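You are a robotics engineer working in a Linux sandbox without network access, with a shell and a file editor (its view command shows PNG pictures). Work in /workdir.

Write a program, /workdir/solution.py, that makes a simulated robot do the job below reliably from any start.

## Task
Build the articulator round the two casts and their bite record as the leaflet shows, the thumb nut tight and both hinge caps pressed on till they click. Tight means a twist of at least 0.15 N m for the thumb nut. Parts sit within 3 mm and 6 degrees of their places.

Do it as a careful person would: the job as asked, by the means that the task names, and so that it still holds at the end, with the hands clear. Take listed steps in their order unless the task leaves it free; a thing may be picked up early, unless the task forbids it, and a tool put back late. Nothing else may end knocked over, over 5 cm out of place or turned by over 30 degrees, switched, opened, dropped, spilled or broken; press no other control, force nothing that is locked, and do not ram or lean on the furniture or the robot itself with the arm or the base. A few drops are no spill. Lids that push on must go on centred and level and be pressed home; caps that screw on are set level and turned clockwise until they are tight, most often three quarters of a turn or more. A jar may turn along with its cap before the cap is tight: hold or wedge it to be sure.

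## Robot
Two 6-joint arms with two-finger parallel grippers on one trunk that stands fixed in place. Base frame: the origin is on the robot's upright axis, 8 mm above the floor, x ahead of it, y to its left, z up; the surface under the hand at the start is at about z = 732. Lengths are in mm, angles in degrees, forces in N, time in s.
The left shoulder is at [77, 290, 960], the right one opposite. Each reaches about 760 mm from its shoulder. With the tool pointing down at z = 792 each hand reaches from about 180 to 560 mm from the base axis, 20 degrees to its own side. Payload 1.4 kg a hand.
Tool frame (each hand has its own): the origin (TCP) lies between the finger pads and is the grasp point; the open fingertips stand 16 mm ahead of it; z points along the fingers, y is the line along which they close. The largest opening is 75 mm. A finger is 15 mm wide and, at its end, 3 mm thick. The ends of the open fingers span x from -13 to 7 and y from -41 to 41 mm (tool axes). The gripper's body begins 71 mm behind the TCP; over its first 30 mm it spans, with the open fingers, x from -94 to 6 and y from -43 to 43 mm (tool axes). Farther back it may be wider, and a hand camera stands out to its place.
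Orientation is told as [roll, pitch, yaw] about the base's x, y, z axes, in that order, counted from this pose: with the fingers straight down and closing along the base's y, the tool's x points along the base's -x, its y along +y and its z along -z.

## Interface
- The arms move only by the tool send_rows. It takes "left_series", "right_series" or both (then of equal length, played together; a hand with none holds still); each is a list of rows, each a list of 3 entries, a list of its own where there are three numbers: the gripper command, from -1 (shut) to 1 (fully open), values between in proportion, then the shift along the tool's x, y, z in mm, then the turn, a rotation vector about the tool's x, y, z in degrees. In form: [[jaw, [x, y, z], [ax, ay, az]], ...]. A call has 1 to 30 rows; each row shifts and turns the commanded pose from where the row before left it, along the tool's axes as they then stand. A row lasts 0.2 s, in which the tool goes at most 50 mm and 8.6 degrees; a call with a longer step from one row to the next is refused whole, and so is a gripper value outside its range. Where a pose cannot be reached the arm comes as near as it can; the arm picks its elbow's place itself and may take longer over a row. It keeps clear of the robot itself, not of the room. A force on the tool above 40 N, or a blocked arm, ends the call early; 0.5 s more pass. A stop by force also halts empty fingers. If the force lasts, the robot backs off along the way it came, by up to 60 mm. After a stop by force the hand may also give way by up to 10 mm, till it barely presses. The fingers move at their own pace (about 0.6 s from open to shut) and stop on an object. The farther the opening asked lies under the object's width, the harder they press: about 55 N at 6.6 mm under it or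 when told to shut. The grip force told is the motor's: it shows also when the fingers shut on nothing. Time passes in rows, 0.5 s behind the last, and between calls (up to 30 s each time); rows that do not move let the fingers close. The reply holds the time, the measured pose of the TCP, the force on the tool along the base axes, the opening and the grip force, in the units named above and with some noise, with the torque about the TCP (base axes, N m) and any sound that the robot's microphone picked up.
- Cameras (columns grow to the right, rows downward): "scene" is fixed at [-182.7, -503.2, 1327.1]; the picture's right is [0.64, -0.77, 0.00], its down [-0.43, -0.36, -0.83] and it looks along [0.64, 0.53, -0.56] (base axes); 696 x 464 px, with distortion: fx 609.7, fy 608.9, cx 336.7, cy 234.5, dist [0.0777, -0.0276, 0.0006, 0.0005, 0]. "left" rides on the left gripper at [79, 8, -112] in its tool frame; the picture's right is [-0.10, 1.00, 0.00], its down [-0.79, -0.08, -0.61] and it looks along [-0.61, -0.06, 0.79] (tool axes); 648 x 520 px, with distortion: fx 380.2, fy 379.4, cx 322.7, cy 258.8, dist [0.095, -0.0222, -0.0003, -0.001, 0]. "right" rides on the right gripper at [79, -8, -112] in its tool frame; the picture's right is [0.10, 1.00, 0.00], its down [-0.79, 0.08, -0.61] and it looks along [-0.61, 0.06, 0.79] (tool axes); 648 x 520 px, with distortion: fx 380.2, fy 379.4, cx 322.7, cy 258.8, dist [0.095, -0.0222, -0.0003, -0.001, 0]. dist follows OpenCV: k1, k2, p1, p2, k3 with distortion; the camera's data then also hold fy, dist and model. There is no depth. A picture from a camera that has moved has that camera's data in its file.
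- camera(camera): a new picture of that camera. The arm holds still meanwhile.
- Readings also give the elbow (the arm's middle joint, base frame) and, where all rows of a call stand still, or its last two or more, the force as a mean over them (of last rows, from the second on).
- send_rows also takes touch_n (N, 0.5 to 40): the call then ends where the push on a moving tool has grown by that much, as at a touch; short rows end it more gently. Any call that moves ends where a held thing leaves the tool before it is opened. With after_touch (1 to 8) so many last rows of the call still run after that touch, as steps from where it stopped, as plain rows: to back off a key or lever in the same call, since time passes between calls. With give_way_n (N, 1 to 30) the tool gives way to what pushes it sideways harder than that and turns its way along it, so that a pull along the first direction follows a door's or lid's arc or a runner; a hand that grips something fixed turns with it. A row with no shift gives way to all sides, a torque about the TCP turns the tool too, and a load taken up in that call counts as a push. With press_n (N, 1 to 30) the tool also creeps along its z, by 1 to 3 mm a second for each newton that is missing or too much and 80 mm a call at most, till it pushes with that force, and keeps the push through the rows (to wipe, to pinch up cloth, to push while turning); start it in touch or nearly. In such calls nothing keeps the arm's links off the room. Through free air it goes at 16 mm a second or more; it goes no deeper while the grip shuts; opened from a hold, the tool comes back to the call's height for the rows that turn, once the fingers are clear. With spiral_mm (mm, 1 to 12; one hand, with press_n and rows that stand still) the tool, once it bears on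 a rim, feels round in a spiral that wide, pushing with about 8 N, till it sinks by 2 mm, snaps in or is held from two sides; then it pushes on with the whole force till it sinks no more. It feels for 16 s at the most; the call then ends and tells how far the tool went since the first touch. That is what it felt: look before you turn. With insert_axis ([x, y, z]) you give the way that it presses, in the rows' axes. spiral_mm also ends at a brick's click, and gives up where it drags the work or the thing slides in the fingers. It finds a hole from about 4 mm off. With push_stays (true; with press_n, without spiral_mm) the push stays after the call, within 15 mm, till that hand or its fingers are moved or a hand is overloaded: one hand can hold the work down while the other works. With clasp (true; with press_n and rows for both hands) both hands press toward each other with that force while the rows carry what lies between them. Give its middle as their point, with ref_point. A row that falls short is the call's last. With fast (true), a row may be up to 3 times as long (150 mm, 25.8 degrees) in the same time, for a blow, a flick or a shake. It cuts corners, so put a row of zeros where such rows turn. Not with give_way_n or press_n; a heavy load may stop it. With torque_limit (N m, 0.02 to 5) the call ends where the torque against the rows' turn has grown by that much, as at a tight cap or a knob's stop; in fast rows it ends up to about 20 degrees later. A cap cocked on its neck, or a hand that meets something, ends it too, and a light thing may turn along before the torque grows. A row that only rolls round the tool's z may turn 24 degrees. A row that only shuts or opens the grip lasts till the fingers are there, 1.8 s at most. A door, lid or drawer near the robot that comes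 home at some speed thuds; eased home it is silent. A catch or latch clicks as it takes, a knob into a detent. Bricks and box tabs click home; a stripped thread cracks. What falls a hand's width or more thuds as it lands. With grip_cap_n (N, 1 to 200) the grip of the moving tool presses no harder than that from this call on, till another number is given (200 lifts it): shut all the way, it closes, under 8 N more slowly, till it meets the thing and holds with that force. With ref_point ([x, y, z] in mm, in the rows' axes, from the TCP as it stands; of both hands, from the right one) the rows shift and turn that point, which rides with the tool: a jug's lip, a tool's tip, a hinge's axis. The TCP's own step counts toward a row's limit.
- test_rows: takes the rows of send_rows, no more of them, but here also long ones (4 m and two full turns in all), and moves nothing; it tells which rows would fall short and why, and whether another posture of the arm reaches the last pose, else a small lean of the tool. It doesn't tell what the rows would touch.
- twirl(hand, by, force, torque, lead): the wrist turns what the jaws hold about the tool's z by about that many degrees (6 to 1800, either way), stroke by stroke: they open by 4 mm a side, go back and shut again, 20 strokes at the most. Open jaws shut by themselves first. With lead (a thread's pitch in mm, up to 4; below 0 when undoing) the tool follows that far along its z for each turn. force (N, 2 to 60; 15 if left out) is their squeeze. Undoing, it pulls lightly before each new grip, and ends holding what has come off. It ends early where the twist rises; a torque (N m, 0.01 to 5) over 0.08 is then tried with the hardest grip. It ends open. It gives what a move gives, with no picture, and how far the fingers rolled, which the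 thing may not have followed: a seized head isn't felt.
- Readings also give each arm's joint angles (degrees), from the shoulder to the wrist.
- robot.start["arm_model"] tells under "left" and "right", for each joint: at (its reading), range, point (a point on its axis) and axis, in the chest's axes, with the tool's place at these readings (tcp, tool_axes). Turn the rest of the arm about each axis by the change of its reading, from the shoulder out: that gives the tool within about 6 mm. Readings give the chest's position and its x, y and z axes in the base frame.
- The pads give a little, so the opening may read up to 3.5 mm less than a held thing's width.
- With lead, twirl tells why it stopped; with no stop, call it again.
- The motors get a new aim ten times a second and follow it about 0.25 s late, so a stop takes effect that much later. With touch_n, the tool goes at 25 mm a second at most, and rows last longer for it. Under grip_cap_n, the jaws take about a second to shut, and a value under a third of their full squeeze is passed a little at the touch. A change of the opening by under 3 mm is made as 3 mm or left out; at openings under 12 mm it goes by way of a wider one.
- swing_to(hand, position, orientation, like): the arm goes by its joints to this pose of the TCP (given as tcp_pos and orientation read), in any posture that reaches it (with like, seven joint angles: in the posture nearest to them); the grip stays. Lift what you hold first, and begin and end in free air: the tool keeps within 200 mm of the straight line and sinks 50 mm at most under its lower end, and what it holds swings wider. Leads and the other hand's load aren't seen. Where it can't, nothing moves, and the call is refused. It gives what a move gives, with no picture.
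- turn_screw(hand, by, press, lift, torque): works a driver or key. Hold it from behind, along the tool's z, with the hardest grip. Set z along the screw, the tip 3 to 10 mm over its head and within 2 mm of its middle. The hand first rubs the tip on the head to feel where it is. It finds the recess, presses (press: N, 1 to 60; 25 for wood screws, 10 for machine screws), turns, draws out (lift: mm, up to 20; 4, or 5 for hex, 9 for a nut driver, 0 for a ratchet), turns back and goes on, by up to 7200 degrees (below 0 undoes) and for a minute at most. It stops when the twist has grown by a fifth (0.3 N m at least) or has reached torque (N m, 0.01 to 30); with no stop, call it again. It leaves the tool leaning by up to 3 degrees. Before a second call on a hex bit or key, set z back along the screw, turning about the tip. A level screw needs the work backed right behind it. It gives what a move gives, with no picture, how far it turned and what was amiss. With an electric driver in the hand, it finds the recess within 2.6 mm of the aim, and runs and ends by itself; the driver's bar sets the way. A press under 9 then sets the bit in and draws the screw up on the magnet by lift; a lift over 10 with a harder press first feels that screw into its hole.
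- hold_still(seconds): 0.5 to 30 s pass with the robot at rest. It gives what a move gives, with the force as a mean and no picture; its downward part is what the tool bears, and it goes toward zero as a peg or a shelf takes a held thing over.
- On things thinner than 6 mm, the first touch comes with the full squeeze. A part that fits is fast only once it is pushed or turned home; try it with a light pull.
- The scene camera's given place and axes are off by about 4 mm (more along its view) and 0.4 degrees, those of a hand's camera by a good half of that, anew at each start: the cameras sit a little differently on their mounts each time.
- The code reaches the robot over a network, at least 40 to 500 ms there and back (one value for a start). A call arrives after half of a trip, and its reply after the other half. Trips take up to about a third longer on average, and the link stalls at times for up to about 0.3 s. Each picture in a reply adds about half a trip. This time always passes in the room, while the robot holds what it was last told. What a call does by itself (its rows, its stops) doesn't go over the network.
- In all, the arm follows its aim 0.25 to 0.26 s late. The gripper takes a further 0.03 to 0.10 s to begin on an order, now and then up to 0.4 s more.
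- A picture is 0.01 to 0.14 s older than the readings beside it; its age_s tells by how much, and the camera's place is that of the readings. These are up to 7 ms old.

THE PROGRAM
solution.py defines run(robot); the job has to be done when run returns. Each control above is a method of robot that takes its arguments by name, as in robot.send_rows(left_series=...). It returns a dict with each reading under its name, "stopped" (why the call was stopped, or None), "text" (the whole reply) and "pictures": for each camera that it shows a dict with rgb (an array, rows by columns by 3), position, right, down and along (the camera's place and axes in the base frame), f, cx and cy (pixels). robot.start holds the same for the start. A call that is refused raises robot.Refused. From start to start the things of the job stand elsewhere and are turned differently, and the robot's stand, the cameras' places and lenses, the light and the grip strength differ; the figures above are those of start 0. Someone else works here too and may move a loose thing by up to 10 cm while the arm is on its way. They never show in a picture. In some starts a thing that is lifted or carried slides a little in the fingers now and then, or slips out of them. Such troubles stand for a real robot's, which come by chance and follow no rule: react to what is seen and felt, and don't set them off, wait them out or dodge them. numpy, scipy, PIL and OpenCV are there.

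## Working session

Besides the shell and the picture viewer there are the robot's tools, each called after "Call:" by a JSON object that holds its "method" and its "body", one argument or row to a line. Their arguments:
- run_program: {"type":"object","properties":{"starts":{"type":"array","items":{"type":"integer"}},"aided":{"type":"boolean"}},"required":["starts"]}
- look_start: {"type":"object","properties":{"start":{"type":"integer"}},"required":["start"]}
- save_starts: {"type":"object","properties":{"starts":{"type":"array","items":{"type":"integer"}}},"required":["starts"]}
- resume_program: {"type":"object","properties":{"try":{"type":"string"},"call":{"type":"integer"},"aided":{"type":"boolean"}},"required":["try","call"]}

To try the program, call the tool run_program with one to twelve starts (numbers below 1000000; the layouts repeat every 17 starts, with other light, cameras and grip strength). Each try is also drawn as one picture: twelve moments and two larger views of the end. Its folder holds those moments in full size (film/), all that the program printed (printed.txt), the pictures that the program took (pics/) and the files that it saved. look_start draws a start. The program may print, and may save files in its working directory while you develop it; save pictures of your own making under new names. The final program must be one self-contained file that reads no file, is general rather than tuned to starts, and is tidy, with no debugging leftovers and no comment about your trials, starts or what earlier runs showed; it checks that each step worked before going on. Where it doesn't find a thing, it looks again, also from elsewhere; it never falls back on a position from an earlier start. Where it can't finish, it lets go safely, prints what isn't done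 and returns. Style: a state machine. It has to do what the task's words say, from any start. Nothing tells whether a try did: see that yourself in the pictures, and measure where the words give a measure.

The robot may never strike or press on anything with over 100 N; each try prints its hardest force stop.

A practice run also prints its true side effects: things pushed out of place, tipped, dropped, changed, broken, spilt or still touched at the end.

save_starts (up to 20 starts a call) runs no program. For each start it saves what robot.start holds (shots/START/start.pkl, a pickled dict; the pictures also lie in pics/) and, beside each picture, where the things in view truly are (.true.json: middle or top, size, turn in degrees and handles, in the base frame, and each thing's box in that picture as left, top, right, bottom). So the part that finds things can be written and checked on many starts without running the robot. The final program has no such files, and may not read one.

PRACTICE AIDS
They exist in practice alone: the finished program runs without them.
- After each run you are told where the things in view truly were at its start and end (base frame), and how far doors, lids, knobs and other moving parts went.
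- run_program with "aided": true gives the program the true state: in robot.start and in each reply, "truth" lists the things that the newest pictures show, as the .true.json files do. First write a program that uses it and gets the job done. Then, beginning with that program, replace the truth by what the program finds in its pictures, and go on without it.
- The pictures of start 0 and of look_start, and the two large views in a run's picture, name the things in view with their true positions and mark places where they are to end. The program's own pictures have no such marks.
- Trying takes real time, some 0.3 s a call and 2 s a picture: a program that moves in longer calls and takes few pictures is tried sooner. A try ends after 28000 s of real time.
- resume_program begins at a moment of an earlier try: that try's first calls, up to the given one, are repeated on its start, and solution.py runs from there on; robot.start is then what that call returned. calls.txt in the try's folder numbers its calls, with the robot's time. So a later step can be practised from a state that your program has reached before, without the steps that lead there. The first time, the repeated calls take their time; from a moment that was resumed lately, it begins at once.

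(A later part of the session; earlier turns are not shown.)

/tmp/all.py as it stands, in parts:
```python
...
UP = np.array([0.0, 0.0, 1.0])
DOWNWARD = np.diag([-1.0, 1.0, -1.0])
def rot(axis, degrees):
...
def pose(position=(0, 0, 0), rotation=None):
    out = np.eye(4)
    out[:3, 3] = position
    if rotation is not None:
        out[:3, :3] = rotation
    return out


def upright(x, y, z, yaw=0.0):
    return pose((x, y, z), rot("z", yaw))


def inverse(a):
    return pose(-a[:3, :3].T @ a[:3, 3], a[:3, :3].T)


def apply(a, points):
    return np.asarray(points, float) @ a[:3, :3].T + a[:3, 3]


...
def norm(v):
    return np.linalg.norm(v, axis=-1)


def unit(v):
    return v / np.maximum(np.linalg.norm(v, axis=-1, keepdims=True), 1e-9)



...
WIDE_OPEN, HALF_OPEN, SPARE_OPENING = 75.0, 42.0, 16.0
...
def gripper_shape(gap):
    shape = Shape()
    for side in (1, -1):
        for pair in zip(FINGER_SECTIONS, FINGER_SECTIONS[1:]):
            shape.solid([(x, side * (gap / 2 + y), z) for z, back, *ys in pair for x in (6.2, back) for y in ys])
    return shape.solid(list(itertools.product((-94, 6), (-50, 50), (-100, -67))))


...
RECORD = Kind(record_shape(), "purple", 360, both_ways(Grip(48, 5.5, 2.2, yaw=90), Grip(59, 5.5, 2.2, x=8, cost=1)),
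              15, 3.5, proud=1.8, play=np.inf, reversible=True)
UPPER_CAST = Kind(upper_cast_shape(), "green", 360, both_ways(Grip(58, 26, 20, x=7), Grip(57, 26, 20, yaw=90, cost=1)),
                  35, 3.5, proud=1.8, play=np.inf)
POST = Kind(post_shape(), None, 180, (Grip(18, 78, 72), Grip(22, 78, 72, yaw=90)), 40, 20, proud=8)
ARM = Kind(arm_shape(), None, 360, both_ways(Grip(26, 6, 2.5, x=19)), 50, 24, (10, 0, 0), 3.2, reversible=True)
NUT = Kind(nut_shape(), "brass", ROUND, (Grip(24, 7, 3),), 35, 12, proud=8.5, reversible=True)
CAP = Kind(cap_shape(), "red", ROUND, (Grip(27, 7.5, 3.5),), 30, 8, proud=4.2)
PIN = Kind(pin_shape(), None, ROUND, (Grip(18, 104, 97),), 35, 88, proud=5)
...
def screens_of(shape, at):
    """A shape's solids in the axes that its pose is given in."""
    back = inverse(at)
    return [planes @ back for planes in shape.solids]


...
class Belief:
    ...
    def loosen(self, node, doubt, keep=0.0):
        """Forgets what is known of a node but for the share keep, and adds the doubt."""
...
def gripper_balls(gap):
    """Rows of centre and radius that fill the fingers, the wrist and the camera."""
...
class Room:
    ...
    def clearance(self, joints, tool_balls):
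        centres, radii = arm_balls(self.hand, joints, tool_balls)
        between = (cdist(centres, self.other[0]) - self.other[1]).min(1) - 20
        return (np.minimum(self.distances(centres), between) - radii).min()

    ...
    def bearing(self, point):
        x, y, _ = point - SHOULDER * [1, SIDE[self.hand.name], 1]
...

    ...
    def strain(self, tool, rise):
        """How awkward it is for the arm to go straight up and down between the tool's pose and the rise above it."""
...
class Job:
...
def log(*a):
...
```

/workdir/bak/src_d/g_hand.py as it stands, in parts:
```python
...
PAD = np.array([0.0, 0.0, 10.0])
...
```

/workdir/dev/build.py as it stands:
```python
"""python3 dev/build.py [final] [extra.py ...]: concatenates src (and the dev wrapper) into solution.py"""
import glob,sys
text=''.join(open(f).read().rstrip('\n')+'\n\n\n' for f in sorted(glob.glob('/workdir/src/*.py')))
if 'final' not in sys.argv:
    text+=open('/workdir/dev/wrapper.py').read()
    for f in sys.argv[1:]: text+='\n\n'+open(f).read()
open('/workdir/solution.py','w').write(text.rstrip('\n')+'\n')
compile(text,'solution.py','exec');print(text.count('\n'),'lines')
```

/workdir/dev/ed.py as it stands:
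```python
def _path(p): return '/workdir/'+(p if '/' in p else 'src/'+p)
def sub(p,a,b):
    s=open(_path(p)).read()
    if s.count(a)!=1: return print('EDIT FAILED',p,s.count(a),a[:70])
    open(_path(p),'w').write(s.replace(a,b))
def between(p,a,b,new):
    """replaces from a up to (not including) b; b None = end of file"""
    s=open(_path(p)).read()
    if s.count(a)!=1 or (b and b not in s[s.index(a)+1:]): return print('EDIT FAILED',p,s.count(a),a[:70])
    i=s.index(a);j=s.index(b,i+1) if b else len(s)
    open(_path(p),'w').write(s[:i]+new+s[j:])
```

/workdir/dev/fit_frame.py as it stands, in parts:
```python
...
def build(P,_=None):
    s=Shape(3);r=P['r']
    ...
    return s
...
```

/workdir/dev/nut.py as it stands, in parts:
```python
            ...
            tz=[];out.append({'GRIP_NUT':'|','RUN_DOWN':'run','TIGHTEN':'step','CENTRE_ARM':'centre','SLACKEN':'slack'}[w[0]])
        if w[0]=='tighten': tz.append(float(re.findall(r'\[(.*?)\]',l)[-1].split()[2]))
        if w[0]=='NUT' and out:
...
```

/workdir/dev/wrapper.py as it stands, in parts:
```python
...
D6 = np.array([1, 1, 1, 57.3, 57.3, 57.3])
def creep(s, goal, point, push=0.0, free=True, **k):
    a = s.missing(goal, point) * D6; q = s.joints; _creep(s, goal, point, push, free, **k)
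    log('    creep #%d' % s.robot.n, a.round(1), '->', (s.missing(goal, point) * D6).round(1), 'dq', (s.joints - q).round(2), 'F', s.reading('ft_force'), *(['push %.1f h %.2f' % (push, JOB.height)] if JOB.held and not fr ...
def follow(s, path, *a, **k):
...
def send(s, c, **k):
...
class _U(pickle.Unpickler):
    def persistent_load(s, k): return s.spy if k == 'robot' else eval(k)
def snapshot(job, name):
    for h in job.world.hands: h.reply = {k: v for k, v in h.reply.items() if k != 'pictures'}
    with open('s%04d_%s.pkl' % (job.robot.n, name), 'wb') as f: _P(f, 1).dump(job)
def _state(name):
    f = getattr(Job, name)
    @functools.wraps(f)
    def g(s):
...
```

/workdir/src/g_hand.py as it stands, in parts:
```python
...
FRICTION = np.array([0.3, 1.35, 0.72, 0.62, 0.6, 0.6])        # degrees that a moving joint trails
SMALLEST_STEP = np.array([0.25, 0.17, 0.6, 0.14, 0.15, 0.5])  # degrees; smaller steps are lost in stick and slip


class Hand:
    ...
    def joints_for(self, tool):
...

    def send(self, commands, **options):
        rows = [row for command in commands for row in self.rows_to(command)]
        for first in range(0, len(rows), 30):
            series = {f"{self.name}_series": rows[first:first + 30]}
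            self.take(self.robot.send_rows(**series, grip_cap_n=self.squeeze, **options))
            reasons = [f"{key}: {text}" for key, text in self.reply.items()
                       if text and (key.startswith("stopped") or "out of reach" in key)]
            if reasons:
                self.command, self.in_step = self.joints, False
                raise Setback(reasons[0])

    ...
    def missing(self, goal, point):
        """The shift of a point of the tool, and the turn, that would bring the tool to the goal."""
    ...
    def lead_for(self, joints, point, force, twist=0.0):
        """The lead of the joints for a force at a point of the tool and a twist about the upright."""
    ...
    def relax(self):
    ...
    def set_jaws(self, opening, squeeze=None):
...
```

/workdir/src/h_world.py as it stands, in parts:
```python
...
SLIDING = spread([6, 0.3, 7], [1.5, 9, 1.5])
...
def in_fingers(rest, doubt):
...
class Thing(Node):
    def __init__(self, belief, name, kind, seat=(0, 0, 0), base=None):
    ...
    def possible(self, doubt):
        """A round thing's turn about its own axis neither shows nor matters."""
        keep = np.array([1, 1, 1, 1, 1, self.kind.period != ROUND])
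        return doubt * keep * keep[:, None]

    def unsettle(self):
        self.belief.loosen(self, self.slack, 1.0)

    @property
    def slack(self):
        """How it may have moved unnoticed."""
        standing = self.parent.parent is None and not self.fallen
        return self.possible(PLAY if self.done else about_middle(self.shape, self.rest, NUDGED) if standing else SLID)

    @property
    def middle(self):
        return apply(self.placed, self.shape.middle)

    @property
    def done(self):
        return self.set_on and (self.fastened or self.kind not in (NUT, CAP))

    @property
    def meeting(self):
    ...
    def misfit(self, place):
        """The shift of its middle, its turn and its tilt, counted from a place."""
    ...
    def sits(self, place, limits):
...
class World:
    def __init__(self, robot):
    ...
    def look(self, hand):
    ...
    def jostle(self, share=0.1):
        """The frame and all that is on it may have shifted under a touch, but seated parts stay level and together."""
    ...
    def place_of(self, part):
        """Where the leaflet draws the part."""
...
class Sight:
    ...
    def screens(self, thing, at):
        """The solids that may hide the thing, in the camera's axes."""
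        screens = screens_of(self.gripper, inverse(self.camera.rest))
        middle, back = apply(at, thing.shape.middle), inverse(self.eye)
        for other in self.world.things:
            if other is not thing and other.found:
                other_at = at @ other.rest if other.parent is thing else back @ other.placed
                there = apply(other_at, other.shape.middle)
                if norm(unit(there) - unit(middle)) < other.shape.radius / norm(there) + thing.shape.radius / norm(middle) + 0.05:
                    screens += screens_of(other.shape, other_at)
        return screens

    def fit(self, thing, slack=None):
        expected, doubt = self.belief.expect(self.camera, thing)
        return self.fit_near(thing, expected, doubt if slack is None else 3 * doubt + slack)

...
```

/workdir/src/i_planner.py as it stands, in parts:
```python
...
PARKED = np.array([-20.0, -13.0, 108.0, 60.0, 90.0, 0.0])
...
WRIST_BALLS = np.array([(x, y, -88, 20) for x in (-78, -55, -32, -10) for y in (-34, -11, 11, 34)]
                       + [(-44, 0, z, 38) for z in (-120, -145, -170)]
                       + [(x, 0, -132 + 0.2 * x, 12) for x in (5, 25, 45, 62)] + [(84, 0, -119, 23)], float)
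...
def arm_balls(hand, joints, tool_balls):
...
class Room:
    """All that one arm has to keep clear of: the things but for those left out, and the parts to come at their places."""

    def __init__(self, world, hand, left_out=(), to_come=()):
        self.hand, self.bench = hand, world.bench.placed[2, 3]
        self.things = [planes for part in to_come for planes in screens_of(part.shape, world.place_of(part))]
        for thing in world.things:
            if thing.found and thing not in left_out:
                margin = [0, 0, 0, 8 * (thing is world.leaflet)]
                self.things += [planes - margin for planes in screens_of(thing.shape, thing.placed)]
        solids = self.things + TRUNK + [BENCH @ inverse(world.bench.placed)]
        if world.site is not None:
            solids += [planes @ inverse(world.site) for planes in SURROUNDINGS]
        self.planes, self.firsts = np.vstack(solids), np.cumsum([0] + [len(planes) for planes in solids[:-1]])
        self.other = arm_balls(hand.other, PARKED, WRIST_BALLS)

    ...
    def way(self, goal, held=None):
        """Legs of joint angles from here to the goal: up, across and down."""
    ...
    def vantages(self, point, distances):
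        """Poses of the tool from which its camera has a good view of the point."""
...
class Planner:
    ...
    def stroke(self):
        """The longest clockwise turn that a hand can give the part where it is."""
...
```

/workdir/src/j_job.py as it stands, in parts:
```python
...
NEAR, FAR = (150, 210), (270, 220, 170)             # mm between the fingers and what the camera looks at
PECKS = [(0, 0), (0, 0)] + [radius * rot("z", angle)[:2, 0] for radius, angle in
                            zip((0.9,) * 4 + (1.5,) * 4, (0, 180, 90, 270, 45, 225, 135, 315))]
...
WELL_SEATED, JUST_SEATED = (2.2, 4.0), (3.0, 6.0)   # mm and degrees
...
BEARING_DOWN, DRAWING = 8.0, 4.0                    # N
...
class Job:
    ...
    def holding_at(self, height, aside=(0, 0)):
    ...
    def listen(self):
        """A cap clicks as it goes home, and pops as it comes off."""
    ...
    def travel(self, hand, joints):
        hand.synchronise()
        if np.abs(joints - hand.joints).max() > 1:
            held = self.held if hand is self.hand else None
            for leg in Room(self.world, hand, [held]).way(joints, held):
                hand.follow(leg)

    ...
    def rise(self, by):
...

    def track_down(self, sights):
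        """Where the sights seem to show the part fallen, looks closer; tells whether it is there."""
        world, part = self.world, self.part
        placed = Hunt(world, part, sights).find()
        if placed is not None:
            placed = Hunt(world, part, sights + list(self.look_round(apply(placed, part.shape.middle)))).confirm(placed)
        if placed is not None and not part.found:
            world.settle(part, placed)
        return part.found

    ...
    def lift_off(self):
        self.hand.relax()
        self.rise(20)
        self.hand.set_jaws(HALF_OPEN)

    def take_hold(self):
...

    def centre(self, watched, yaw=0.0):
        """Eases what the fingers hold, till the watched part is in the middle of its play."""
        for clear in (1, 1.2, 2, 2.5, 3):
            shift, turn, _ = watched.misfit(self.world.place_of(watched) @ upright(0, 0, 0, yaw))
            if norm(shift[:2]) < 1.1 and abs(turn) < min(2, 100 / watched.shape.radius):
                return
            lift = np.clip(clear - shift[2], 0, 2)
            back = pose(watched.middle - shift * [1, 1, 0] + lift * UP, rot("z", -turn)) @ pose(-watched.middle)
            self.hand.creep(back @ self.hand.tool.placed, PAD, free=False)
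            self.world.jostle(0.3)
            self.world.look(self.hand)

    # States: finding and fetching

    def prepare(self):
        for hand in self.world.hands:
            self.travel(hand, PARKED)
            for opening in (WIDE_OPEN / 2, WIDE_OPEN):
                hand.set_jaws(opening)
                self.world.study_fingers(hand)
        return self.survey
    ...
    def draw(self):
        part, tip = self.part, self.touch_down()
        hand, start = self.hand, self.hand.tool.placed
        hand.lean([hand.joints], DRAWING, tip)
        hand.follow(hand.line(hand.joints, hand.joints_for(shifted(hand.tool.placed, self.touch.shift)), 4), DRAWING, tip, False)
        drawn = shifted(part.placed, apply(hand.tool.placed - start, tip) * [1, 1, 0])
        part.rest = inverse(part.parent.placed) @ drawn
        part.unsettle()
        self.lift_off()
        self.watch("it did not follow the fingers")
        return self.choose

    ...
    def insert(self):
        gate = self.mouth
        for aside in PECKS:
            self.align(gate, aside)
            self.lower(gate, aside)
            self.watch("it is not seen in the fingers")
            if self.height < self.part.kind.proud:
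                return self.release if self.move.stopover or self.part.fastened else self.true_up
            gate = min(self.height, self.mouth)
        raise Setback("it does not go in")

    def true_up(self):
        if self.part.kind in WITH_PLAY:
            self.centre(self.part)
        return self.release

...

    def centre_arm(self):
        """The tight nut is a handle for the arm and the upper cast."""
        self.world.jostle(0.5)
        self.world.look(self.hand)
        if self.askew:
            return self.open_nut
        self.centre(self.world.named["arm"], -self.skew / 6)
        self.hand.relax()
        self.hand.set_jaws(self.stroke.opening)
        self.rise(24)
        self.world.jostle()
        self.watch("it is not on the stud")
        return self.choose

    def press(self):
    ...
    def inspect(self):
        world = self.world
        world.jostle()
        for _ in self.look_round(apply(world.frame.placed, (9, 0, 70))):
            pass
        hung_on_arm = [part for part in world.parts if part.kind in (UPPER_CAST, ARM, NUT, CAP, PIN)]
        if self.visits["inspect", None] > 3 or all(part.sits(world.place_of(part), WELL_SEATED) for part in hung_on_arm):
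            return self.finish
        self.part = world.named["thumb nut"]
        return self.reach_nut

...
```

```bash
cd /workdir && cat src/a_geometry.py | sed -n 1,104p | grep -vE "^\s*$" | head -80; grep -n "push\|lean(" src/*.py | grep -v '"""' | cut -c1-150
```

```text
import collections
import contextlib
import functools
import itertools
import re
from dataclasses import dataclass, replace
import cv2
import numpy as np
from scipy.spatial import ConvexHull
from scipy.spatial.distance import cdist
from scipy.spatial.transform import Rotation
# ---------------------------------------------------------------------------
# Poses are 4 x 4 matrices in mm; angles are in degrees, twists in mm and rad
# ---------------------------------------------------------------------------
UP = np.array([0.0, 0.0, 1.0])
DOWNWARD = np.diag([-1.0, 1.0, -1.0])
def rot(axis, degrees):
    c, s = np.cos(np.radians(degrees)), np.sin(np.radians(degrees))
    if axis == "x":
        return np.array([[1, 0, 0], [0, c, -s], [0, s, c]])
    if axis == "y":
        return np.array([[c, 0, s], [0, 1, 0], [-s, 0, c]])
    return np.array([[c, -s, 0], [s, c, 0], [0, 0, 1]])
def pose(position=(0, 0, 0), rotation=None):
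    out = np.eye(4)
    out[:3, 3] = position
    if rotation is not None:
        out[:3, :3] = rotation
    return out
def upright(x, y, z, yaw=0.0):
    return pose((x, y, z), rot("z", yaw))
def inverse(a):
    return pose(-a[:3, :3].T @ a[:3, 3], a[:3, :3].T)
def apply(a, points):
    return np.asarray(points, float) @ a[:3, :3].T + a[:3, 3]
def shifted(a, shift):
    return pose(a[:3, 3] + shift, a[:3, :3])
def from_twist(twist):
    return pose(twist[:3], cv2.Rodrigues(np.asarray(twist[3:], float))[0])
def to_twist(a):
    r = a[:3, :3]
    axis = np.array([r[2, 1] - r[1, 2], r[0, 2] - r[2, 0], r[1, 0] - r[0, 1]]) / 2
    sine, cosine = np.linalg.norm(axis), (np.trace(r) - 1) / 2
    if cosine < -0.9:
        return np.r_[a[:3, 3], Rotation.from_matrix(r).as_rotvec()]
    return np.concatenate([a[:3, 3], axis * (np.arctan2(sine, cosine) / max(sine, 1e-12))])
def skew(v):
    return np.array([[0, -v[2], v[1]], [v[2], 0, -v[0]], [-v[1], v[0], 0]])
def adjoint(a):
    """Carries a twist from the frame a into the frame that a is given in."""
    out = np.zeros((6, 6))
    out[:3, :3] = out[3:, 3:] = a[:3, :3]
    out[:3, 3:] = skew(a[:3, 3]) @ a[:3, :3]
    return out
def spread(mm, degrees):
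    """Covariance of a twist from its standard deviations."""
    return np.diag(np.r_[np.ones(3) * mm, np.radians(np.ones(3) * degrees)] ** 2)
def yaw_of(a):
    return np.degrees(np.arctan2(a[1, 0] - a[0, 1], a[0, 0] + a[1, 1]))
def tilt_of(a):
    return np.degrees(np.arccos(np.clip(a[2, 2], -1, 1)))
def wrap(degrees, period=360.0):
    return (degrees + period / 2) % period - period / 2
def norm(v):
    return np.linalg.norm(v, axis=-1)
def unit(v):
    return v / np.maximum(np.linalg.norm(v, axis=-1, keepdims=True), 1e-9)
src/g_hand.py:104:    def follow(self, path, push=0.0, point=PAD, free=True, **options):
src/g_hand.py:109:        if push:
src/g_hand.py:110:            lead += [self.lead_for(joints, point, -push * UP) for joints in path]
src/g_hand.py:154:    def creep(self, goal, point, push=0.0, free=True):
src/g_hand.py:156:        self.follow(path, push, point, free)
src/g_hand.py:171:    def lean(self, path, push, point=PAD, twist=0.0):
src/g_hand.py:173:        commands = [joints + self.load + self.lead_for(joints, point, -push * UP, -twist) for joints in path]
src/g_hand.py:177:        self.lean([self.joints], 0.0)
src/j_job.py:208:        push, goal = 0.0, gate - 1
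src/j_job.py:209:        while push < 6 and self.height > -4 and not self.part.fastened:
src/j_job.py:211:            self.hand.creep(self.holding_at(goal, aside), self.lead, push, free=False)
src/j_job.py:213:            push = push + 2.5 if before - self.height < 1 else 0
src/j_job.py:302:        hand.lean([hand.joints], DRAWING, tip)
src/j_job.py:443:        hand.lean([hand.joints], BEARING_DOWN)
src/j_job.py:448:            hand.lean(path[stops] + hand.friction * ways[stops], BEARING_DOWN, twist=max(twist - 0.1, 0))
src/j_job.py:495:            self.hand.lean([self.hand.joints], force, tip)
```

```bash
cd /workdir && cat > /tmp/e.py <<'EOF'
from ed import *
sub('g_hand.py','''    def follow(self, path, push=0.0, point=PAD, free=True, **options):
        """Goes through these joint angles and comes to rest, all the while pushing down at a point of the tool."""''','''    def follow(self, path, force=NO_FORCE, point=PAD, free=True):
        """Goes through these joint angles and comes to rest, all the while pushing with the force at a point of the tool."""''')
sub('g_hand.py','''        if push:
            lead += [self.lead_for(joints, point, -push * UP) for joints in path]
        self.send(path + self.load + lead, **options)''','''        if force.any():
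            lead += [self.lead_for(joints, point, force) for joints in path]
        self.send(path + self.load + lead)''')
sub('g_hand.py','def send(self, commands, **options):','def send(self, commands):')
sub('g_hand.py','grip_cap_n=self.squeeze, **options))','grip_cap_n=self.squeeze))')
sub('g_hand.py','def creep(self, goal, point, push=0.0, free=True):','def creep(self, goal, point, force=NO_FORCE, free=True):')
sub('g_hand.py','self.follow(path, push, point, free)','self.follow(path, force, point, free)')
sub('g_hand.py','''stick and slip
''','''stick and slip
NO_FORCE = np.zeros(3)
''')
sub('i_planner.py','''    def __init__(self, world, hand, left_out=(), to_come=()):
        self.hand, self.bench''','''    def __init__(self, world, hand, left_out=(), to_come=(), other_joints=PARKED):
        self.hand, self.bench''')
sub('i_planner.py','arm_balls(hand.other, PARKED, WRIST_BALLS)','arm_balls(hand.other, other_joints, WRIST_BALLS)')
sub('j_job.py','Room(self.world, hand, [held]).way(joints, held)','Room(self.world, hand, [held], other_joints=hand.other.joints).way(joints, held)')
sub('j_job.py','''4), DRAWING, tip, False)''','''4), -DRAWING * UP, tip, False)''')
between('j_job.py','PECKS = [','DIP =','''PECKS = ((0, 0), (0, 0), (0.9, 0), (-0.9, 0), (0, 0.9), (0, -0.9), (0, 0), (1.2, 1.2), (-1.2, -1.2), (-1.2, 1.2), (1.2, -1.2))
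''')
sub('j_job.py','''    def track_down(self''','''    def look_from_aside(self):
        """Only the free hand's camera shows well how the held part lies along the other camera's line of sight."""
        other, lead = self.hand.other, apply(self.part.placed, self.part.kind.lead)
        self.world.belief.loosen(self.part, self.part.possible(in_fingers(self.part.rest, SLIDING / 50)), 1.0)
        with contextlib.suppress(Setback):
            for tool in Room(self.world, other, other_joints=self.hand.joints).vantages(lead, NEAR):
                self.travel(other, other.joints_for(tool))
                self.world.look(other)
        self.travel(other, PARKED)

    def track_down(self''')
sub('j_job.py','''        for aside in PECKS:
''','''        for tried, aside in enumerate(PECKS):
            if tried and not any(aside):
                self.look_from_aside()
''')
between('j_job.py','        push, goal = 0.0, gate - 1','        self.hand.relax()\n        self.world.jostle()\n\n    def centre','''        push, goal, lowest = 0.0, gate - 1, self.height
        while push < 6 and self.height > -4 and not self.part.fastened:
            self.hand.creep(self.holding_at(goal, aside), self.lead, -push * UP, free=False)
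            self.listen()
            push, lowest = push + 2.5 if lowest - self.height < 1 else 0, min(lowest, self.height)
            goal = self.height - (5 if self.part.kind.proud + 2 < self.height < self.mouth - 4 else 2.5)
''')
between('j_job.py','    def centre(self, watched','    # States: finding','''    def centre(self, watched, offset=np.eye(4)):
        """Eases what the fingers hold, with more force where it sticks, till the watched parts lie about their places."""
        hand, force = self.hand, NO_FORCE
        for clear in (1, 1.2, 2, 2.5, 3, 3):
            shifts, turns, _ = zip(*(part.misfit(self.world.frame.placed @ offset @ part.seat) for part in watched))
            shift, middle = np.mean(shifts, 0), np.mean([part.middle for part in watched], 0)
            if norm(shift[:2]) < 1 and abs(turns[0]) < min(2, 100 / watched[0].shape.radius):
                break
            lift = np.clip(clear - shift[2], 0, 2)
            goal = pose(middle - shift * [1, 1, 0] + lift * UP, rot("z", -turns[0])) @ pose(-middle) @ hand.tool.placed
            hand.creep(goal, PAD, force, free=False)
            force = NO_FORCE if self.held else np.clip(force + hand.missing(goal, PAD)[:3] * [0.7, 0.7, 0], -5, 5)
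            self.world.jostle(0.3)
            self.world.look(hand)

''')
sub('j_job.py','self.centre(self.part)','self.centre([self.part])')
sub('j_job.py','''    @property
    def skew(self):''','''    @property
    def top(self):
        """The arm and what moves along with it."""
        arm = self.world.named["arm"]
        return [arm] + [part for part in self.world.parts if part.done and part.kind in (UPPER_CAST, NUT, CAP, PIN)]

    @property
    def skew(self):''')
between('j_job.py','    def centre_arm(self):','        self.hand.relax()\n        self.hand.set_jaws(self.stroke.opening)','''    def centre_arm(self):
        """The tight nut is a handle for the arm and the upper cast, whose teeth can also push the bite record back."""
        record = self.world.named["bite record"]
        self.world.jostle(0.5)
        self.world.look(self.hand)
        if self.askew:
            return self.open_nut
        for overshoot in (1.5, 2.3, 3.1):
            stray = (record.rest - record.seat)[:2, 3]
            if norm(stray) > 1.5:
                x, y = -overshoot * unit(stray)
                self.centre(self.top, upright(x, 1.15 * y, 0, -y))
        self.centre(self.top, upright(0, 0, 0, -self.skew / 6))
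''')
sub('j_job.py','''        hung_on_arm = [part for part in world.parts if part.kind in (UPPER_CAST, ARM, NUT, CAP, PIN)]
        if self.visits["inspect", None] > 3 or all(part.sits(world.place_of(part), WELL_SEATED) for part in hung_on_arm):''','''        movable = self.top + [world.named["bite record"]]
        if self.visits["inspect", None] > 3 or all(part.sits(world.place_of(part), WELL_SEATED) for part in movable):''')
between('h_world.py','''        middle, back = apply(at, thing.shape.middle), inverse(self.eye)''','''    def fit(self, thing''','''        middle, back, other_hand = apply(at, thing.shape.middle), inverse(self.eye), self.hand.other
        others = [(other.shape, at @ other.rest if other.parent is thing else back @ other.placed)
                  for other in self.world.things if other is not thing and other.found]
        for shape, other_at in others + [(gripper_shape(round(other_hand.gap)), back @ other_hand.tool.placed)]:
            there = apply(other_at, shape.middle)
            if norm(unit(there) - unit(middle)) < shape.radius / norm(there) + thing.shape.radius / norm(middle) + 0.05:
                screens += screens_of(shape, other_at)
        return screens

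''')
sub('dev/wrapper.py','''def creep(s, goal, point, push=0.0, free=True, **k):''','''def creep(s, goal, point, push=NO_FORCE, free=True, **k):''')
sub('dev/wrapper.py',"""*(['push %.1f h %.2f' % (push, JOB.height)] if JOB.held and not free else []))""","""*(['push %.1f h %.2f' % (norm(push), JOB.height)] if JOB.held and not free else ['force', push.round(1)] if push.any() else []))""")
EOF
dev/py /tmp/e.py; grep -n "options" src/*.py; echo "RESUME='/workdir/runs/031_start44/s0790_choose.pkl'" > /tmp/r.py; python3 dev/build.py /tmp/r.py
```

```text
2698 lines
```

Call:
{"method": "resume_program", "body": {
  "try": "031_start44",
  "call": 790,
  "aided": true
}}

```text
start 44: the program ran to its end; ended at 1476 s after 33 calls; force stops 0; side effects: ar pin is still touched; picture: runs/032_start44/film.png
truly, at the start (base frame, mm): incisal table middle [409.0, 375.0, 754.0], turned 55.0 degrees; mounting plate middle [412.0, 283.0, 753.0], turned -72.0 degrees; yellow lower cast middle [335.0, 398.0, 763.0], turned 14.0 degrees; bite record middle [490.0, 406.0, 749.0], turned -119.0 degrees; green upper cast middle [511.0, 295.0, 773.0], turned -60.0 degrees; fork post middle [619.0, -122.0, 810.0], turned -79.0 degrees; fork post middle [639.0, -220.0, 810.0], turned -79.0 degrees; articulator arm middle [495.0, -87.0, 749.0], turned -85.0 degrees; incisal pin middle [630.0, -172.0, 805.0], turned -79.0 degrees; hinge cap middle [328.0, -54.0, 751.0], turned 97.0 degrees; hinge cap middle [356.0, -5.0, 751.0], turned 156.0 degrees; thumb nut middle [294.0, 259.0, 750.0], turned 48.0 degrees; articulator frame middle [453.0, 136.0, 757.0], turned -89.0 degrees; model tongue middle [441.0, 631.0, 764.0], turned -89.0 degrees; articulator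 leaflet middle [704.0, 138.0, 876.0], turned -89.0 degrees; post stand middle [629.0, -171.0, 758.0], turned -79.0 degrees
truly, at the end (base frame, mm): incisal table middle [391.0, 135.0, 764.0], turned 14.0 degrees; mounting plate middle [462.0, 136.0, 763.0], turned -90.0 degrees; yellow lower cast middle [461.0, 136.0, 786.0], turned -91.0 degrees; bite record middle [458.0, 136.0, 807.0], turned -91.0 degrees; green upper cast middle [460.0, 135.0, 839.0], turned -89.0 degrees; fork post middle [518.0, 191.0, 808.0], turned -90.0 degrees; fork post middle [519.0, 81.0, 808.0], turned -90.0 degrees; articulator arm middle [450.0, 135.0, 851.0], turned -89.0 degrees; incisal pin middle [389.0, 136.0, 910.0], turned -25.0 degrees; hinge cap middle [519.0, 81.0, 866.0], turned 126.0 degrees; hinge cap middle [516.0, 191.0, 866.0], turned 178.0 degrees; thumb nut middle [460.0, 135.0, 864.0], turned 64.0 degrees; articulator frame middle [453.0, 136.0, 757.0], turned -90.0 degrees; articulator leaflet middle [704.0, 138.0, 876.0], turned -89.0 degrees; model tongue middle [441.0, 631.0, 764.0], turned -89.0 degrees; model molar middle [362.0, 722.0, 773.0], turned -89.0 degrees
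truly, parts that move: disinfectant spray bottle trigger turns from 0 (shut) to 20 (open) degrees: -0 at the start, -0 to -0 on the way, -0 at the end
le "solution.py", line 1992, in run
    state = state()
  File "solution.py", line 2664, in g
    try: out = f(s)
               ~^^^
  File "solution.py", line 2347, in insert
    self.lower(gate, aside)
    ~~~~~~~~~~^^^^^^^^^^^^^
  File "solution.py", line 2188, in lower
    self.world.jostle()
    ~~~~~~~~~~~~~~~~~^^
  File "solution.py", line 1232, in jostle
    sideways = adjoint(pose(-part.meeting))[:2] / part.kind.play
                             ^^^^^^^^^^^^
  File "solution.py", line 1149, in meeting
    return self.kind.lead + max(self.base.seat[2, 3] - self.seat[2, 3], 0) * UP
                                ~~~~~~~~~~~~~~^^^^^^
TypeError: 'NoneType' object is not subscriptable

calls 823 pics 6 clock 1476 cpu 5
```

```bash
cd /workdir && cat > /tmp/e.py <<'EOF'
from ed import *
sub('dev/wrapper.py',"""else eval(k)
""","""else eval(k)
    def load(s):
        j = super().load()
        for x in j.world.things:
            if x.seat is None: x.seat = np.eye(4)
        return j
""")
EOF
dev/py /tmp/e.py; python3 dev/build.py /tmp/r.py
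```

```text
2703 lines
```

Call:
{"method": "resume_program", "body": {
  "try": "031_start44",
  "call": 790,
  "aided": true
}}

```text
start 44: the program ran to its end; ended at 1570 s after 81 calls; force stops 0; side effects: none; picture: runs/033_start44/film.png
truly, at the start (base frame, mm): incisal table middle [409.0, 375.0, 754.0], turned 55.0 degrees; mounting plate middle [412.0, 283.0, 753.0], turned -72.0 degrees; yellow lower cast middle [335.0, 398.0, 763.0], turned 14.0 degrees; bite record middle [490.0, 406.0, 749.0], turned -119.0 degrees; green upper cast middle [511.0, 295.0, 773.0], turned -60.0 degrees; fork post middle [619.0, -122.0, 810.0], turned -79.0 degrees; fork post middle [639.0, -220.0, 810.0], turned -79.0 degrees; articulator arm middle [495.0, -87.0, 749.0], turned -85.0 degrees; incisal pin middle [630.0, -172.0, 805.0], turned -79.0 degrees; hinge cap middle [328.0, -54.0, 751.0], turned 97.0 degrees; hinge cap middle [356.0, -5.0, 751.0], turned 156.0 degrees; thumb nut middle [294.0, 259.0, 750.0], turned 48.0 degrees; articulator frame middle [453.0, 136.0, 757.0], turned -89.0 degrees; model tongue middle [441.0, 631.0, 764.0], turned -89.0 degrees; articulator leaflet middle [704.0, 138.0, 876.0], turned -89.0 degrees; post stand middle [629.0, -171.0, 758.0], turned -79.0 degrees
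truly, at the end (base frame, mm): incisal table middle [391.0, 135.0, 764.0], turned 13.0 degrees; mounting plate middle [463.0, 136.0, 763.0], turned -90.0 degrees; yellow lower cast middle [462.0, 136.0, 786.0], turned -92.0 degrees; bite record middle [459.0, 136.0, 807.0], turned -92.0 degrees; green upper cast middle [461.0, 137.0, 839.0], turned -91.0 degrees; fork post middle [519.0, 191.0, 808.0], turned -89.0 degrees; fork post middle [519.0, 81.0, 808.0], turned -90.0 degrees; articulator arm middle [451.0, 137.0, 851.0], turned -90.0 degrees; incisal pin middle [390.0, 137.0, 825.0], turned -25.0 degrees; hinge cap middle [519.0, 81.0, 866.0], turned 126.0 degrees; hinge cap middle [519.0, 191.0, 866.0], turned 178.0 degrees; thumb nut middle [461.0, 137.0, 864.0], turned 62.0 degrees; disinfectant spray bottle trigger middle [581.0, -483.0, 1093.0], turned to -0.0 degrees (shut 0.0, open 20.0); disinfectant spray bottle middle [581.0, -513.0, 1026.0], turned -89.0 degrees; model tongue middle [441.0, 631.0, 764.0], turned -89.0 degrees; articulator frame middle [453.0, 136.0, 757.0], turned -90.0 degrees
truly, parts that move: disinfectant spray bottle trigger turns from 0 (shut) to 20 (open) degrees: -0 at the start, -0 to -0 on the way, -0 at the end
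calls 871 pics 13 clock 1570 cpu 13
```

```bash
cd /workdir && cat > dev/res.sh <<'EOF'
#!/bin/bash
# res.sh run snapshot [extra.py] : build for a resume
(echo "RESUME='/workdir/runs/$1/$2.pkl'"; [ -n "$3" ] && cat $3) > /tmp/r.py; python3 /workdir/dev/build.py /tmp/r.py
EOF
chmod +x dev/res.sh; grep -E "^[A-Z]|to target|push" runs/033_start44/log.txt | sed -E 's/ +/ /g; s/creep.*push/push/; s/ t=.*//' | tr '\n' '|' | cut -c1-1500; echo; dev/res.sh 031_start41 s0625_tighten
```

```text
CHOOSE right cap #790|LOOK_AHEAD incisal pin #790|PLAN incisal pin #790|APPROACH incisal pin #790|GRIP incisal pin #795|LIFT incisal pin #804| to target [ 228.84 -310.8 12.39 0.11 3.56 -52.13]|LIFT incisal pin #806| to target [ 226.98 -311.18 24.91 -0.12 3.88 -52.14]|CARRY incisal pin #808|BRING incisal pin #808| to target [ -1.23 -4.09 101.74 -0.36 0.11 -0.1 ]|INSERT incisal pin #812| to target [ 0.17 -0.77 89.39 0.19 -0.09 -0.1 ]| push 0.0 h 89.54| push 0.0 h 89.50| push 2.5 h 88.06| push 0.0 h 88.29| push 2.5 h 87.97| push 5.0 h 84.00| push 0.0 h 86.18| push 2.5 h 86.29| push 5.0 h 85.62| to target [-0.95 2.12 87.01 0.84 -0.2 0.93]| push 0.0 h 89.62| push 2.5 h 79.23| push 0.0 h 71.73| push 0.0 h 66.37| push 0.0 h 60.45| push 0.0 h 54.54| push 0.0 h 50.06| push 0.0 h 46.34| push 0.0 h 41.29| push 0.0 h 38.22| push 0.0 h 38.29| push 2.5 h 32.90| push 0.0 h 28.76| push 0.0 h 23.20| push 0.0 h 19.04| push 0.0 h 16.75| push 0.0 h 15.47| push 0.0 h 9.66| push 0.0 h 6.02| push 0.0 h 3.01| push 0.0 h 2.19| push 2.5 h 1.35| push 5.0 h 1.04| to target [ 0.7 -1.33 0.07 -0.57 0.16 -1.13]|TRUE_UP incisal pin #856|RELEASE incisal pin #856|VERIFY incisal pin #858|CHOOSE incisal pin #859|INSPECT #859|FINISH #870|

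2703 lines
```

Call:
{"method": "resume_program", "body": {
  "try": "031_start41",
  "call": 625,
  "aided": true
}}

```text
start 41: the program ran to its end; ended at 1657 s after 218 calls; force stops 0; side effects: none; picture: runs/034_start41/film.png
truly, at the start (base frame, mm): incisal table middle [379.0, 191.0, 745.0], turned 39.0 degrees; mounting plate middle [544.0, 230.0, 744.0], turned -95.0 degrees; yellow lower cast middle [305.0, 43.0, 754.0], turned -20.0 degrees; bite record middle [394.0, 385.0, 740.0], turned -10.0 degrees; green upper cast middle [614.0, 363.0, 765.0], turned 77.0 degrees; fork post middle [573.0, -145.0, 801.0], turned -95.0 degrees; fork post middle [565.0, -245.0, 801.0], turned -95.0 degrees; articulator arm middle [436.0, -128.0, 741.0], turned -86.0 degrees; incisal pin middle [569.0, -197.0, 797.0], turned -95.0 degrees; hinge cap middle [456.0, -237.0, 742.0], turned 74.0 degrees; hinge cap middle [696.0, -256.0, 742.0], turned -37.0 degrees; thumb nut middle [339.0, 246.0, 741.0], turned -135.0 degrees; articulator frame middle [450.0, 63.0, 748.0], turned -86.0 degrees; disinfectant spray bottle middle [613.0, -578.0, 1017.0], turned -86.0 degrees; post stand middle [569.0, -195.0, 749.0], turned -95.0 degrees
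truly, at the end (base frame, mm): incisal table middle [388.0, 59.0, 755.0], turned 16.0 degrees; mounting plate middle [459.0, 64.0, 754.0], turned -87.0 degrees; yellow lower cast middle [459.0, 64.0, 777.0], turned -88.0 degrees; bite record middle [457.0, 64.0, 798.0], turned -90.0 degrees; green upper cast middle [460.0, 64.0, 830.0], turned -87.0 degrees; fork post middle [513.0, 122.0, 799.0], turned -86.0 degrees; fork post middle [520.0, 13.0, 799.0], turned -87.0 degrees; articulator arm middle [449.0, 64.0, 842.0], turned -87.0 degrees; incisal pin middle [389.0, 60.0, 817.0], turned -26.0 degrees; hinge cap middle [513.0, 122.0, 857.0], turned 95.0 degrees; hinge cap middle [520.0, 13.0, 857.0], turned -36.0 degrees; thumb nut middle [460.0, 64.0, 855.0], turned -179.0 degrees; model tongue middle [411.0, 557.0, 756.0], turned -86.0 degrees; model molar middle [327.0, 644.0, 764.0], turned -86.0 degrees; disinfectant spray bottle middle [613.0, -578.0, 1017.0], turned -86.0 degrees; model incisor middle [379.0, 647.0, 766.0], turned -86.0 degrees
calls 843 pics 39 clock 1656 cpu 37
```

```bash
cd /workdir && cat > dev/centring.sh <<'EOF'
#!/bin/bash
# centring.sh run : the centring steps, compact (nut | arm | upper | record : x y yaw)
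awk '/^[A-Z]/{f=/^CENTRE_ARM|^INSPECT/} f' /workdir/runs/$1/log.txt | grep -E "NUT \[|^[A-Z]|creep" | python3 -c "
import sys,re
for l in sys.stdin:
    if 'NUT [' in l: v=re.findall(r'-?[\d.]+',l);print('   => arm %s %s y%s | upp %s %s y%s | rec %s %s y%s'%tuple(v[i] for i in(6,7,11,12,13,17,18,19,23)))
    elif 'creep' in l: v=[re.sub(' +',' ',x).split() for x in re.findall(r'\[(.*?)\]',l)];print(' ',*v[0][:3],v[0][5],'>',*v[1][:3],v[1][5],'ff',*(v[4][:2] if len(v)>4 else ''),end='')
    else: print(l.split(' t=')[0],end='')
"
EOF
chmod +x dev/centring.sh; dev/centring.sh 034_start41; python3 dev/truth.py end runs/034_start41;  dev/res.sh 031_start43 s0865_inspect
```

```text
CENTRE_ARM thumb nut #636   => arm 0.3 2.1 y-3.6 | upp 0.8 0.5 y-4.2 | rec -0. 0.4 y-4.1
  -0.4 -1.1 1.3 3.7 > 0.1 0.2 0.8 0.3 ff   => arm 0.1 0.4 y-0.4 | upp 0.5 -0.6 y-1.1 | rec 0.3 0.4 y-3.7
   => arm 0.1 0.4 y-0.3 | upp 0.6 -0.5 y-0.9 | rec 0.4 0.4 y-3.5
INSPECT  #830034_start41 tab 0,0,0 | pla 0,0,0 y-1 | low 1,0,0 y-2 | rec 1,1,0 y-4 | upp 2,0,0 y-1 | Lpos 1,-1,0 | Rpos 0,0,0 y-1 | arm 0,1,0 y-1 | nut 1,0,0 | Lcap 1,-1,0 | Rcap 0,0,0 | pin 1,1,0 t1
2703 lines
```

Call:
{"method": "resume_program", "body": {
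  "try": "031_start43",
  "call": 865,
  "aided": true
}}

```text
start 43: the program ran to its end; ended at 1980 s after 73 calls; force stops 0; side effects: none; picture: runs/035_start43/film.png
truly, at the start (base frame, mm): incisal table middle [262.0, -23.0, 743.0], turned -163.0 degrees; mounting plate middle [280.0, 218.0, 742.0], turned -80.0 degrees; yellow lower cast middle [355.0, 312.0, 752.0], turned 24.0 degrees; bite record middle [453.0, 382.0, 738.0], turned 68.0 degrees; green upper cast middle [481.0, 229.0, 762.0], turned -107.0 degrees; fork post middle [510.0, -153.0, 799.0], turned -89.0 degrees; fork post middle [512.0, -253.0, 799.0], turned -89.0 degrees; articulator arm middle [384.0, -87.0, 738.0], turned -89.0 degrees; incisal pin middle [512.0, -205.0, 794.0], turned -89.0 degrees; hinge cap middle [428.0, -190.0, 740.0], turned 178.0 degrees; hinge cap middle [595.0, -211.0, 740.0], turned 22.0 degrees; thumb nut middle [520.0, -78.0, 739.0], turned -18.0 degrees; articulator frame middle [410.0, 91.0, 746.0], turned -91.0 degrees; disinfectant spray bottle middle [522.0, -561.0, 1014.0], turned -91.0 degrees; disinfectant spray bottle trigger middle [522.0, -531.0, 1082.0], turned to -0.0 degrees (shut 0.0, open 20.0); articulator leaflet middle [667.0, 212.0, 865.0], turned -91.0 degrees
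truly, at the end (base frame, mm): incisal table middle [347.0, 92.0, 753.0], turned -146.0 degrees; mounting plate middle [419.0, 91.0, 752.0], turned -92.0 degrees; yellow lower cast middle [418.0, 91.0, 775.0], turned -92.0 degrees; bite record middle [416.0, 90.0, 796.0], turned -92.0 degrees; green upper cast middle [418.0, 90.0, 828.0], turned -91.0 degrees; fork post middle [477.0, 145.0, 797.0], turned -91.0 degrees; fork post middle [475.0, 34.0, 797.0], turned -91.0 degrees; articulator arm middle [409.0, 90.0, 840.0], turned -90.0 degrees; incisal pin middle [348.0, 91.0, 814.0], turned -20.0 degrees; hinge cap middle [477.0, 145.0, 855.0], turned -155.0 degrees; hinge cap middle [475.0, 34.0, 855.0], turned 41.0 degrees; thumb nut middle [419.0, 90.0, 853.0], turned -7.0 degrees; disinfectant spray bottle trigger middle [522.0, -531.0, 1082.0], turned to -0.0 degrees (shut 0.0, open 20.0); disinfectant spray bottle middle [522.0, -561.0, 1014.0], turned -91.0 degrees; post stand middle [509.0, -203.0, 747.0], turned -90.0 degrees; model molar middle [333.0, 679.0, 762.0], turned -91.0 degrees
truly, parts that move: disinfectant spray bottle trigger turns from 0 (shut) to 20 (open) degrees: -0 at the start, -0 to -0 on the way, -0 at the end
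calls 938 pics 23 clock 1980 cpu 27
```

```bash
cd /workdir && dev/centring.sh 035_start43; python3 dev/truth.py end runs/035_start43
```

```text
INSPECT  #865CENTRE_ARM thumb nut #887   => arm -1. 1.9 y-0.4 | upp -1.5 2.1 y-0.7 | rec -1.3 1.7 y-1.8
  1.9 -2.8 1. 1.6 > 1.3 -1.3 1.4 0.3 ff   => arm -0.5 1. y0.3 | upp -1.2 1.2 y0. | rec -1.4 2.2 y-2.
  1.7 -2.1 1.2 0.9 > -1.2 0.5 1.1 -0. ff 0.9 -0.9   => arm 1.3 -0.9 y1. | upp 0.9 -0.7 y0.4 | rec 0.3 0.6 y-1.5
   => arm 1.8 -1.2 y1.1 | upp 1.2 -0.9 y0.7 | rec 0.4 0.5 y-1.3
INSPECT  #896CENTRE_ARM thumb nut #919   => arm 2.1 -1.9 y1.5 | upp 1.5 -1.5 y1. | rec 0.8 -0.2 y-0.8
  -1.5 1.3 1.1 -1.4 > -0.2 -0. 1. -0.2 ff   => arm 1.1 -0.9 y0.5 | upp 0.3 -0.6 y0.3 | rec 0.6 -0.4 y-0.8
   => arm 1. -0.4 y0.2 | upp 0.2 -0.1 y-0. | rec 0.4 0.1 y-1.
INSPECT  #926035_start43 tab -1,0,0 | pla 0,0,0 y-1 | low -1,0,0 y-1 | rec 0,-1,0 y-1 | upp 0,-1,0 | Lpos 0,0,0 | Rpos 0,-1,0 | arm 0,-1,0 y1 | pin 1,-1,-1 t2 | Lcap 0,0,0 | Rcap 0,-1,0 | nut 0,-1,0
```

```bash
cd /workdir && cat > /tmp/e.py <<'EOF'
from ed import *
between('j_job.py','''    @property
    def top(self):''','''    @property
    def skew''','')
sub('j_job.py','''            force = NO_FORCE if self.held else np.clip(force + hand.missing(goal, PAD)[:3] * [0.7, 0.7, 0], -5, 5)
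''','''            if not self.held:
                force = np.clip(force + hand.missing(goal, PAD)[:3] * [0.7, 0.7, 0], -5, 5)
                hand.relax()
''')
between('j_job.py','''        record = self.world.named["bite record"]
        self.world.jostle(0.5)''','''        self.hand.set_jaws(self.stroke.opening)
        self.rise(24)''','''        record, *top = (self.world.named[name] for name in ("bite record", "arm", "upper cast"))
        self.world.jostle(0.5)
        self.world.look(self.hand)
        if self.askew:
            return self.open_nut
        for overshoot in (1.5, 2.3, 3.1):
            stray = max(apply(record.rest - record.seat, [(0, 0, 0), (-22, 0, 0)])[:, :2], key=norm)
            if norm(stray) > 1.6:
                x, y = -overshoot * unit(stray)
                self.centre(top, upright(x, 1.15 * y, 0, -y))
        self.centre(top, upright(0, 0, 0, -self.skew / 6))
''')
sub('j_job.py','''self.top + [world.named["bite record"]]''','''[part for part in world.parts if part.kind in (RECORD, UPPER_CAST, ARM, NUT, CAP, PIN)]''')
EOF
dev/py /tmp/e.py; cat > /tmp/t4.py <<'EOF'
from snap import *
for f in sorted(glob.glob('/workdir/runs/031_start4[0146]/s*_insert.pkl'))+sorted(glob.glob('/workdir/runs/031_start3[37]/s*_insert.pkl')):
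    j=load(f);w=j.world;o=j.hand.other
    if j.part.kind not in (PIN,POST,RECORD) : continue
    lead=apply(j.part.placed,j.part.kind.lead)-15*UP;R=Room(w,o,other_joints=j.hand.joints)
    print(f.split('/')[-2][-2:],j.part.name[-4:],j.hand.name[0],len(list(R.vantages(lead,NEAR))),len(list(R.vantages(lead,FAR))),len(list(R.vantages(lead,(210,270,330)))),end=' | ')
EOF
dev/py /tmp/t4.py
```

```text
40 cord l 1 1 1 | 40 cord r 1 2 2 | 40 post r 1 1 2 | 40 post r 1 1 2 | 40  pin r 1 2 2 | 41 cord l 1 2 2 | 41 post r 1 1 1 | 41 post r 1 1 1 | 41  pin r 2 2 2 | 44 cord l 2 2 2 | 44 post r 1 1 1 | 44 post l 1 1 2 | 44 post r 1 1 1 | 44  pin r 0 0 0 | 44  pin r 0 0 0 | 44  pin r 1 2 2 | 44  pin r 0 0 0 | 44  pin r 0 0 0 | 46 cord l 2 2 2 | 46 post r 1 1 2 | 46 post l 2 1 2 | 46 post r 1 2 2 | 46  pin r 0 0 0 | 33 cord l 2 2 2 | 33 post r 1 2 2 | 33 post l 1 2 2 | 33 post r 1 1 1 | 33  pin r 2 2 2 | 33  pin r 2 2 2 | 37 cord l 2 2 2 | 37 post l 1 2 2 | 37 post r 1 1 2 | 37  pin r 2 2 2 | 
```

```bash
cd /workdir && cat > /tmp/t4.py <<'EOF'
from snap import *
for f in ('runs/031_start44/s0808_insert.pkl','runs/031_start46/s0751_insert.pkl'):
    j=load(f);w=j.world;o=j.hand.other
    point=apply(j.part.placed,j.part.kind.lead)-15*UP;R=Room(w,o,other_joints=j.hand.joints);print(point,R.bearing(point),j.hand.joints,apply(j.hand.tool.placed,(0,0,-170)))
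    for dy in (-85,-55,-25,25):
        for tilt in (45,32,20,5,-10):
            s=''
            for away in (150,210,270):
                tool = pose(point, rot("z", R.bearing(point)+dy) @ rot("y", -tilt) @ DOWNWARD) @ pose((0.35 * away - 36, 0, -away))
                s+=' %.0f/%.0f'%(R.strain(tool,0),R.clearance(o.joints_for(tool), gripper_balls(WIDE_OPEN)))
            print(dy,tilt,s,end=' | ')
        print()
EOF
dev/py /tmp/t4.py; grep -n "JOINT_LOW\|JOINT_HIGH" src/e_kinematics.py | head -3
```

```text
[387.12 134.04 850.2 ] -26.90029547960927 [50.82 40.26 53.06 53.31 83.59 -1.71] [ 339.3    44.78 1119.36]
-85 45  inf/56 inf/90 inf/115 | -85 32  inf/2 inf/53 inf/104 | -85 20  inf/-49 inf/9 inf/61 | -85 5  inf/-64 inf/-34 inf/9 | -85 -10  inf/-88 inf/-80 inf/-72 | 
-55 45  3/44 4/96 inf/124 | -55 32  1/-11 3/41 inf/101 | -55 20  1/-51 inf/1 inf/55 | -55 5  2/-61 inf/-39 inf/5 | -55 -10  inf/-64 inf/-68 inf/-70 | 
-25 45  inf/38 inf/69 inf/80 | -25 32  1/-17 inf/35 inf/96 | -25 20  0/-48 0/-3 inf/55 | -25 5  1/-65 inf/-49 inf/-11 | -25 -10  inf/-53 inf/-66 inf/-57 | 
25 45  inf/15 inf/52 inf/40 | 25 32  1/-25 inf/23 inf/54 | 25 20  0/-66 0/-34 inf/-0 | 25 5  1/-61 inf/-63 inf/-48 | 25 -10  inf/-49 inf/-52 inf/-57 | 
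[375.09 160.92 859.21] -23.81624813350345 [55.93 40.89 49.78 51.29 92.43  3.37] [ 309.24   80.8  1125.93]
-85 45  inf/51 inf/94 inf/121 | -85 32  inf/-4 inf/49 inf/98 | -85 20  inf/-53 inf/6 inf/58 | -85 5  inf/-68 inf/-32 inf/7 | -85 -10  inf/-72 inf/-66 inf/-66 | 
-55 45  3/40 inf/91 inf/111 | -55 32  2/-15 inf/37 inf/98 | -55 20  1/-51 inf/-1 inf/52 | -55 5  2/-64 inf/-43 inf/4 | -55 -10  inf/-58 inf/-59 inf/-65 | 
-25 45  inf/36 inf/65 inf/89 | -25 32  inf/-18 inf/34 inf/95 | -25 20  0/-47 0/-3 inf/52 | -25 5  1/-62 inf/-62 inf/-16 | -25 -10  inf/-54 inf/-60 inf/-64 | 
25 45  inf/7 inf/47 inf/44 | 25 32  2/-27 inf/5 inf/39 | 25 20  0/-70 0/-52 inf/-20 | 25 5  1/-62 inf/-58 inf/-56 | 25 -10  inf/-48 inf/-38 inf/-59 | 
9:JOINT_LOW = np.array([-140, -20, 24, -84, 8, -114])
10:JOINT_HIGH = np.array([160, 112, 150, 84, 172, 114])
47:    return min((joints - JOINT_LOW).min(), (JOINT_HIGH - joints).min())
```

```bash
cd /workdir && cat > /tmp/e.py <<'EOF'
from ed import *
between('i_planner.py','''        for yaw in self.bearing(point) + np.array([-25, 25]):''','''                    yield tool''','''        for side in (-1, 1):
            for swing, tilt, away in itertools.product((25, 55, 70), (32, 20, 5, -10, 42), distances):
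                attitude = rot("z", self.bearing(point) + side * swing) @ rot("y", -tilt) @ DOWNWARD
                tool = pose(point, attitude) @ pose((0.35 * away - 36, 0, -away))
                if self.strain(tool, 0) < 3 and self.clearance(self.hand.joints_for(tool), gripper_balls(WIDE_OPEN)) > 20:
''')
EOF
dev/py /tmp/e.py; cat > /tmp/t4.py <<'EOF'
from snap import *
for f in sorted(glob.glob('/workdir/runs/03[01]_start*/s*_insert.pkl')):
    try: j=load(f)
    except Exception as e: continue
    w=j.world;o=j.hand.other
    if j.part.kind not in (PIN,) : continue
    lead=apply(j.part.placed,j.part.kind.lead)-15*UP;R=Room(w,o,other_joints=j.hand.joints)
    print(f.split('/')[-2][-2:],j.hand.name[0],len(list(R.vantages(lead,NEAR))),end=' | ')
EOF
dev/py /tmp/t4.py; cat > dev/x_aside.py <<'EOF'
_ins = Job.insert
def insert(s):
    s.look_from_aside(); return _ins(s)
Job.insert = insert
EOF
dev/res.sh 031_start44 s0790_choose dev/x_aside.py
```

```text
14 r 2 | 19 r 2 | 22 r 2 | 25 r 2 | 28 r 1 | 30 r 1 | t5 r 1 | 33 r 2 | 33 r 2 | 34 r 1 | 35 r 2 | 37 r 2 | 38 r 1 | 40 r 1 | 41 r 2 | 43 r 1 | 44 r 1 | 44 r 1 | 44 r 1 | 44 r 1 | 44 r 1 | 46 r 1 | 2703 lines
```

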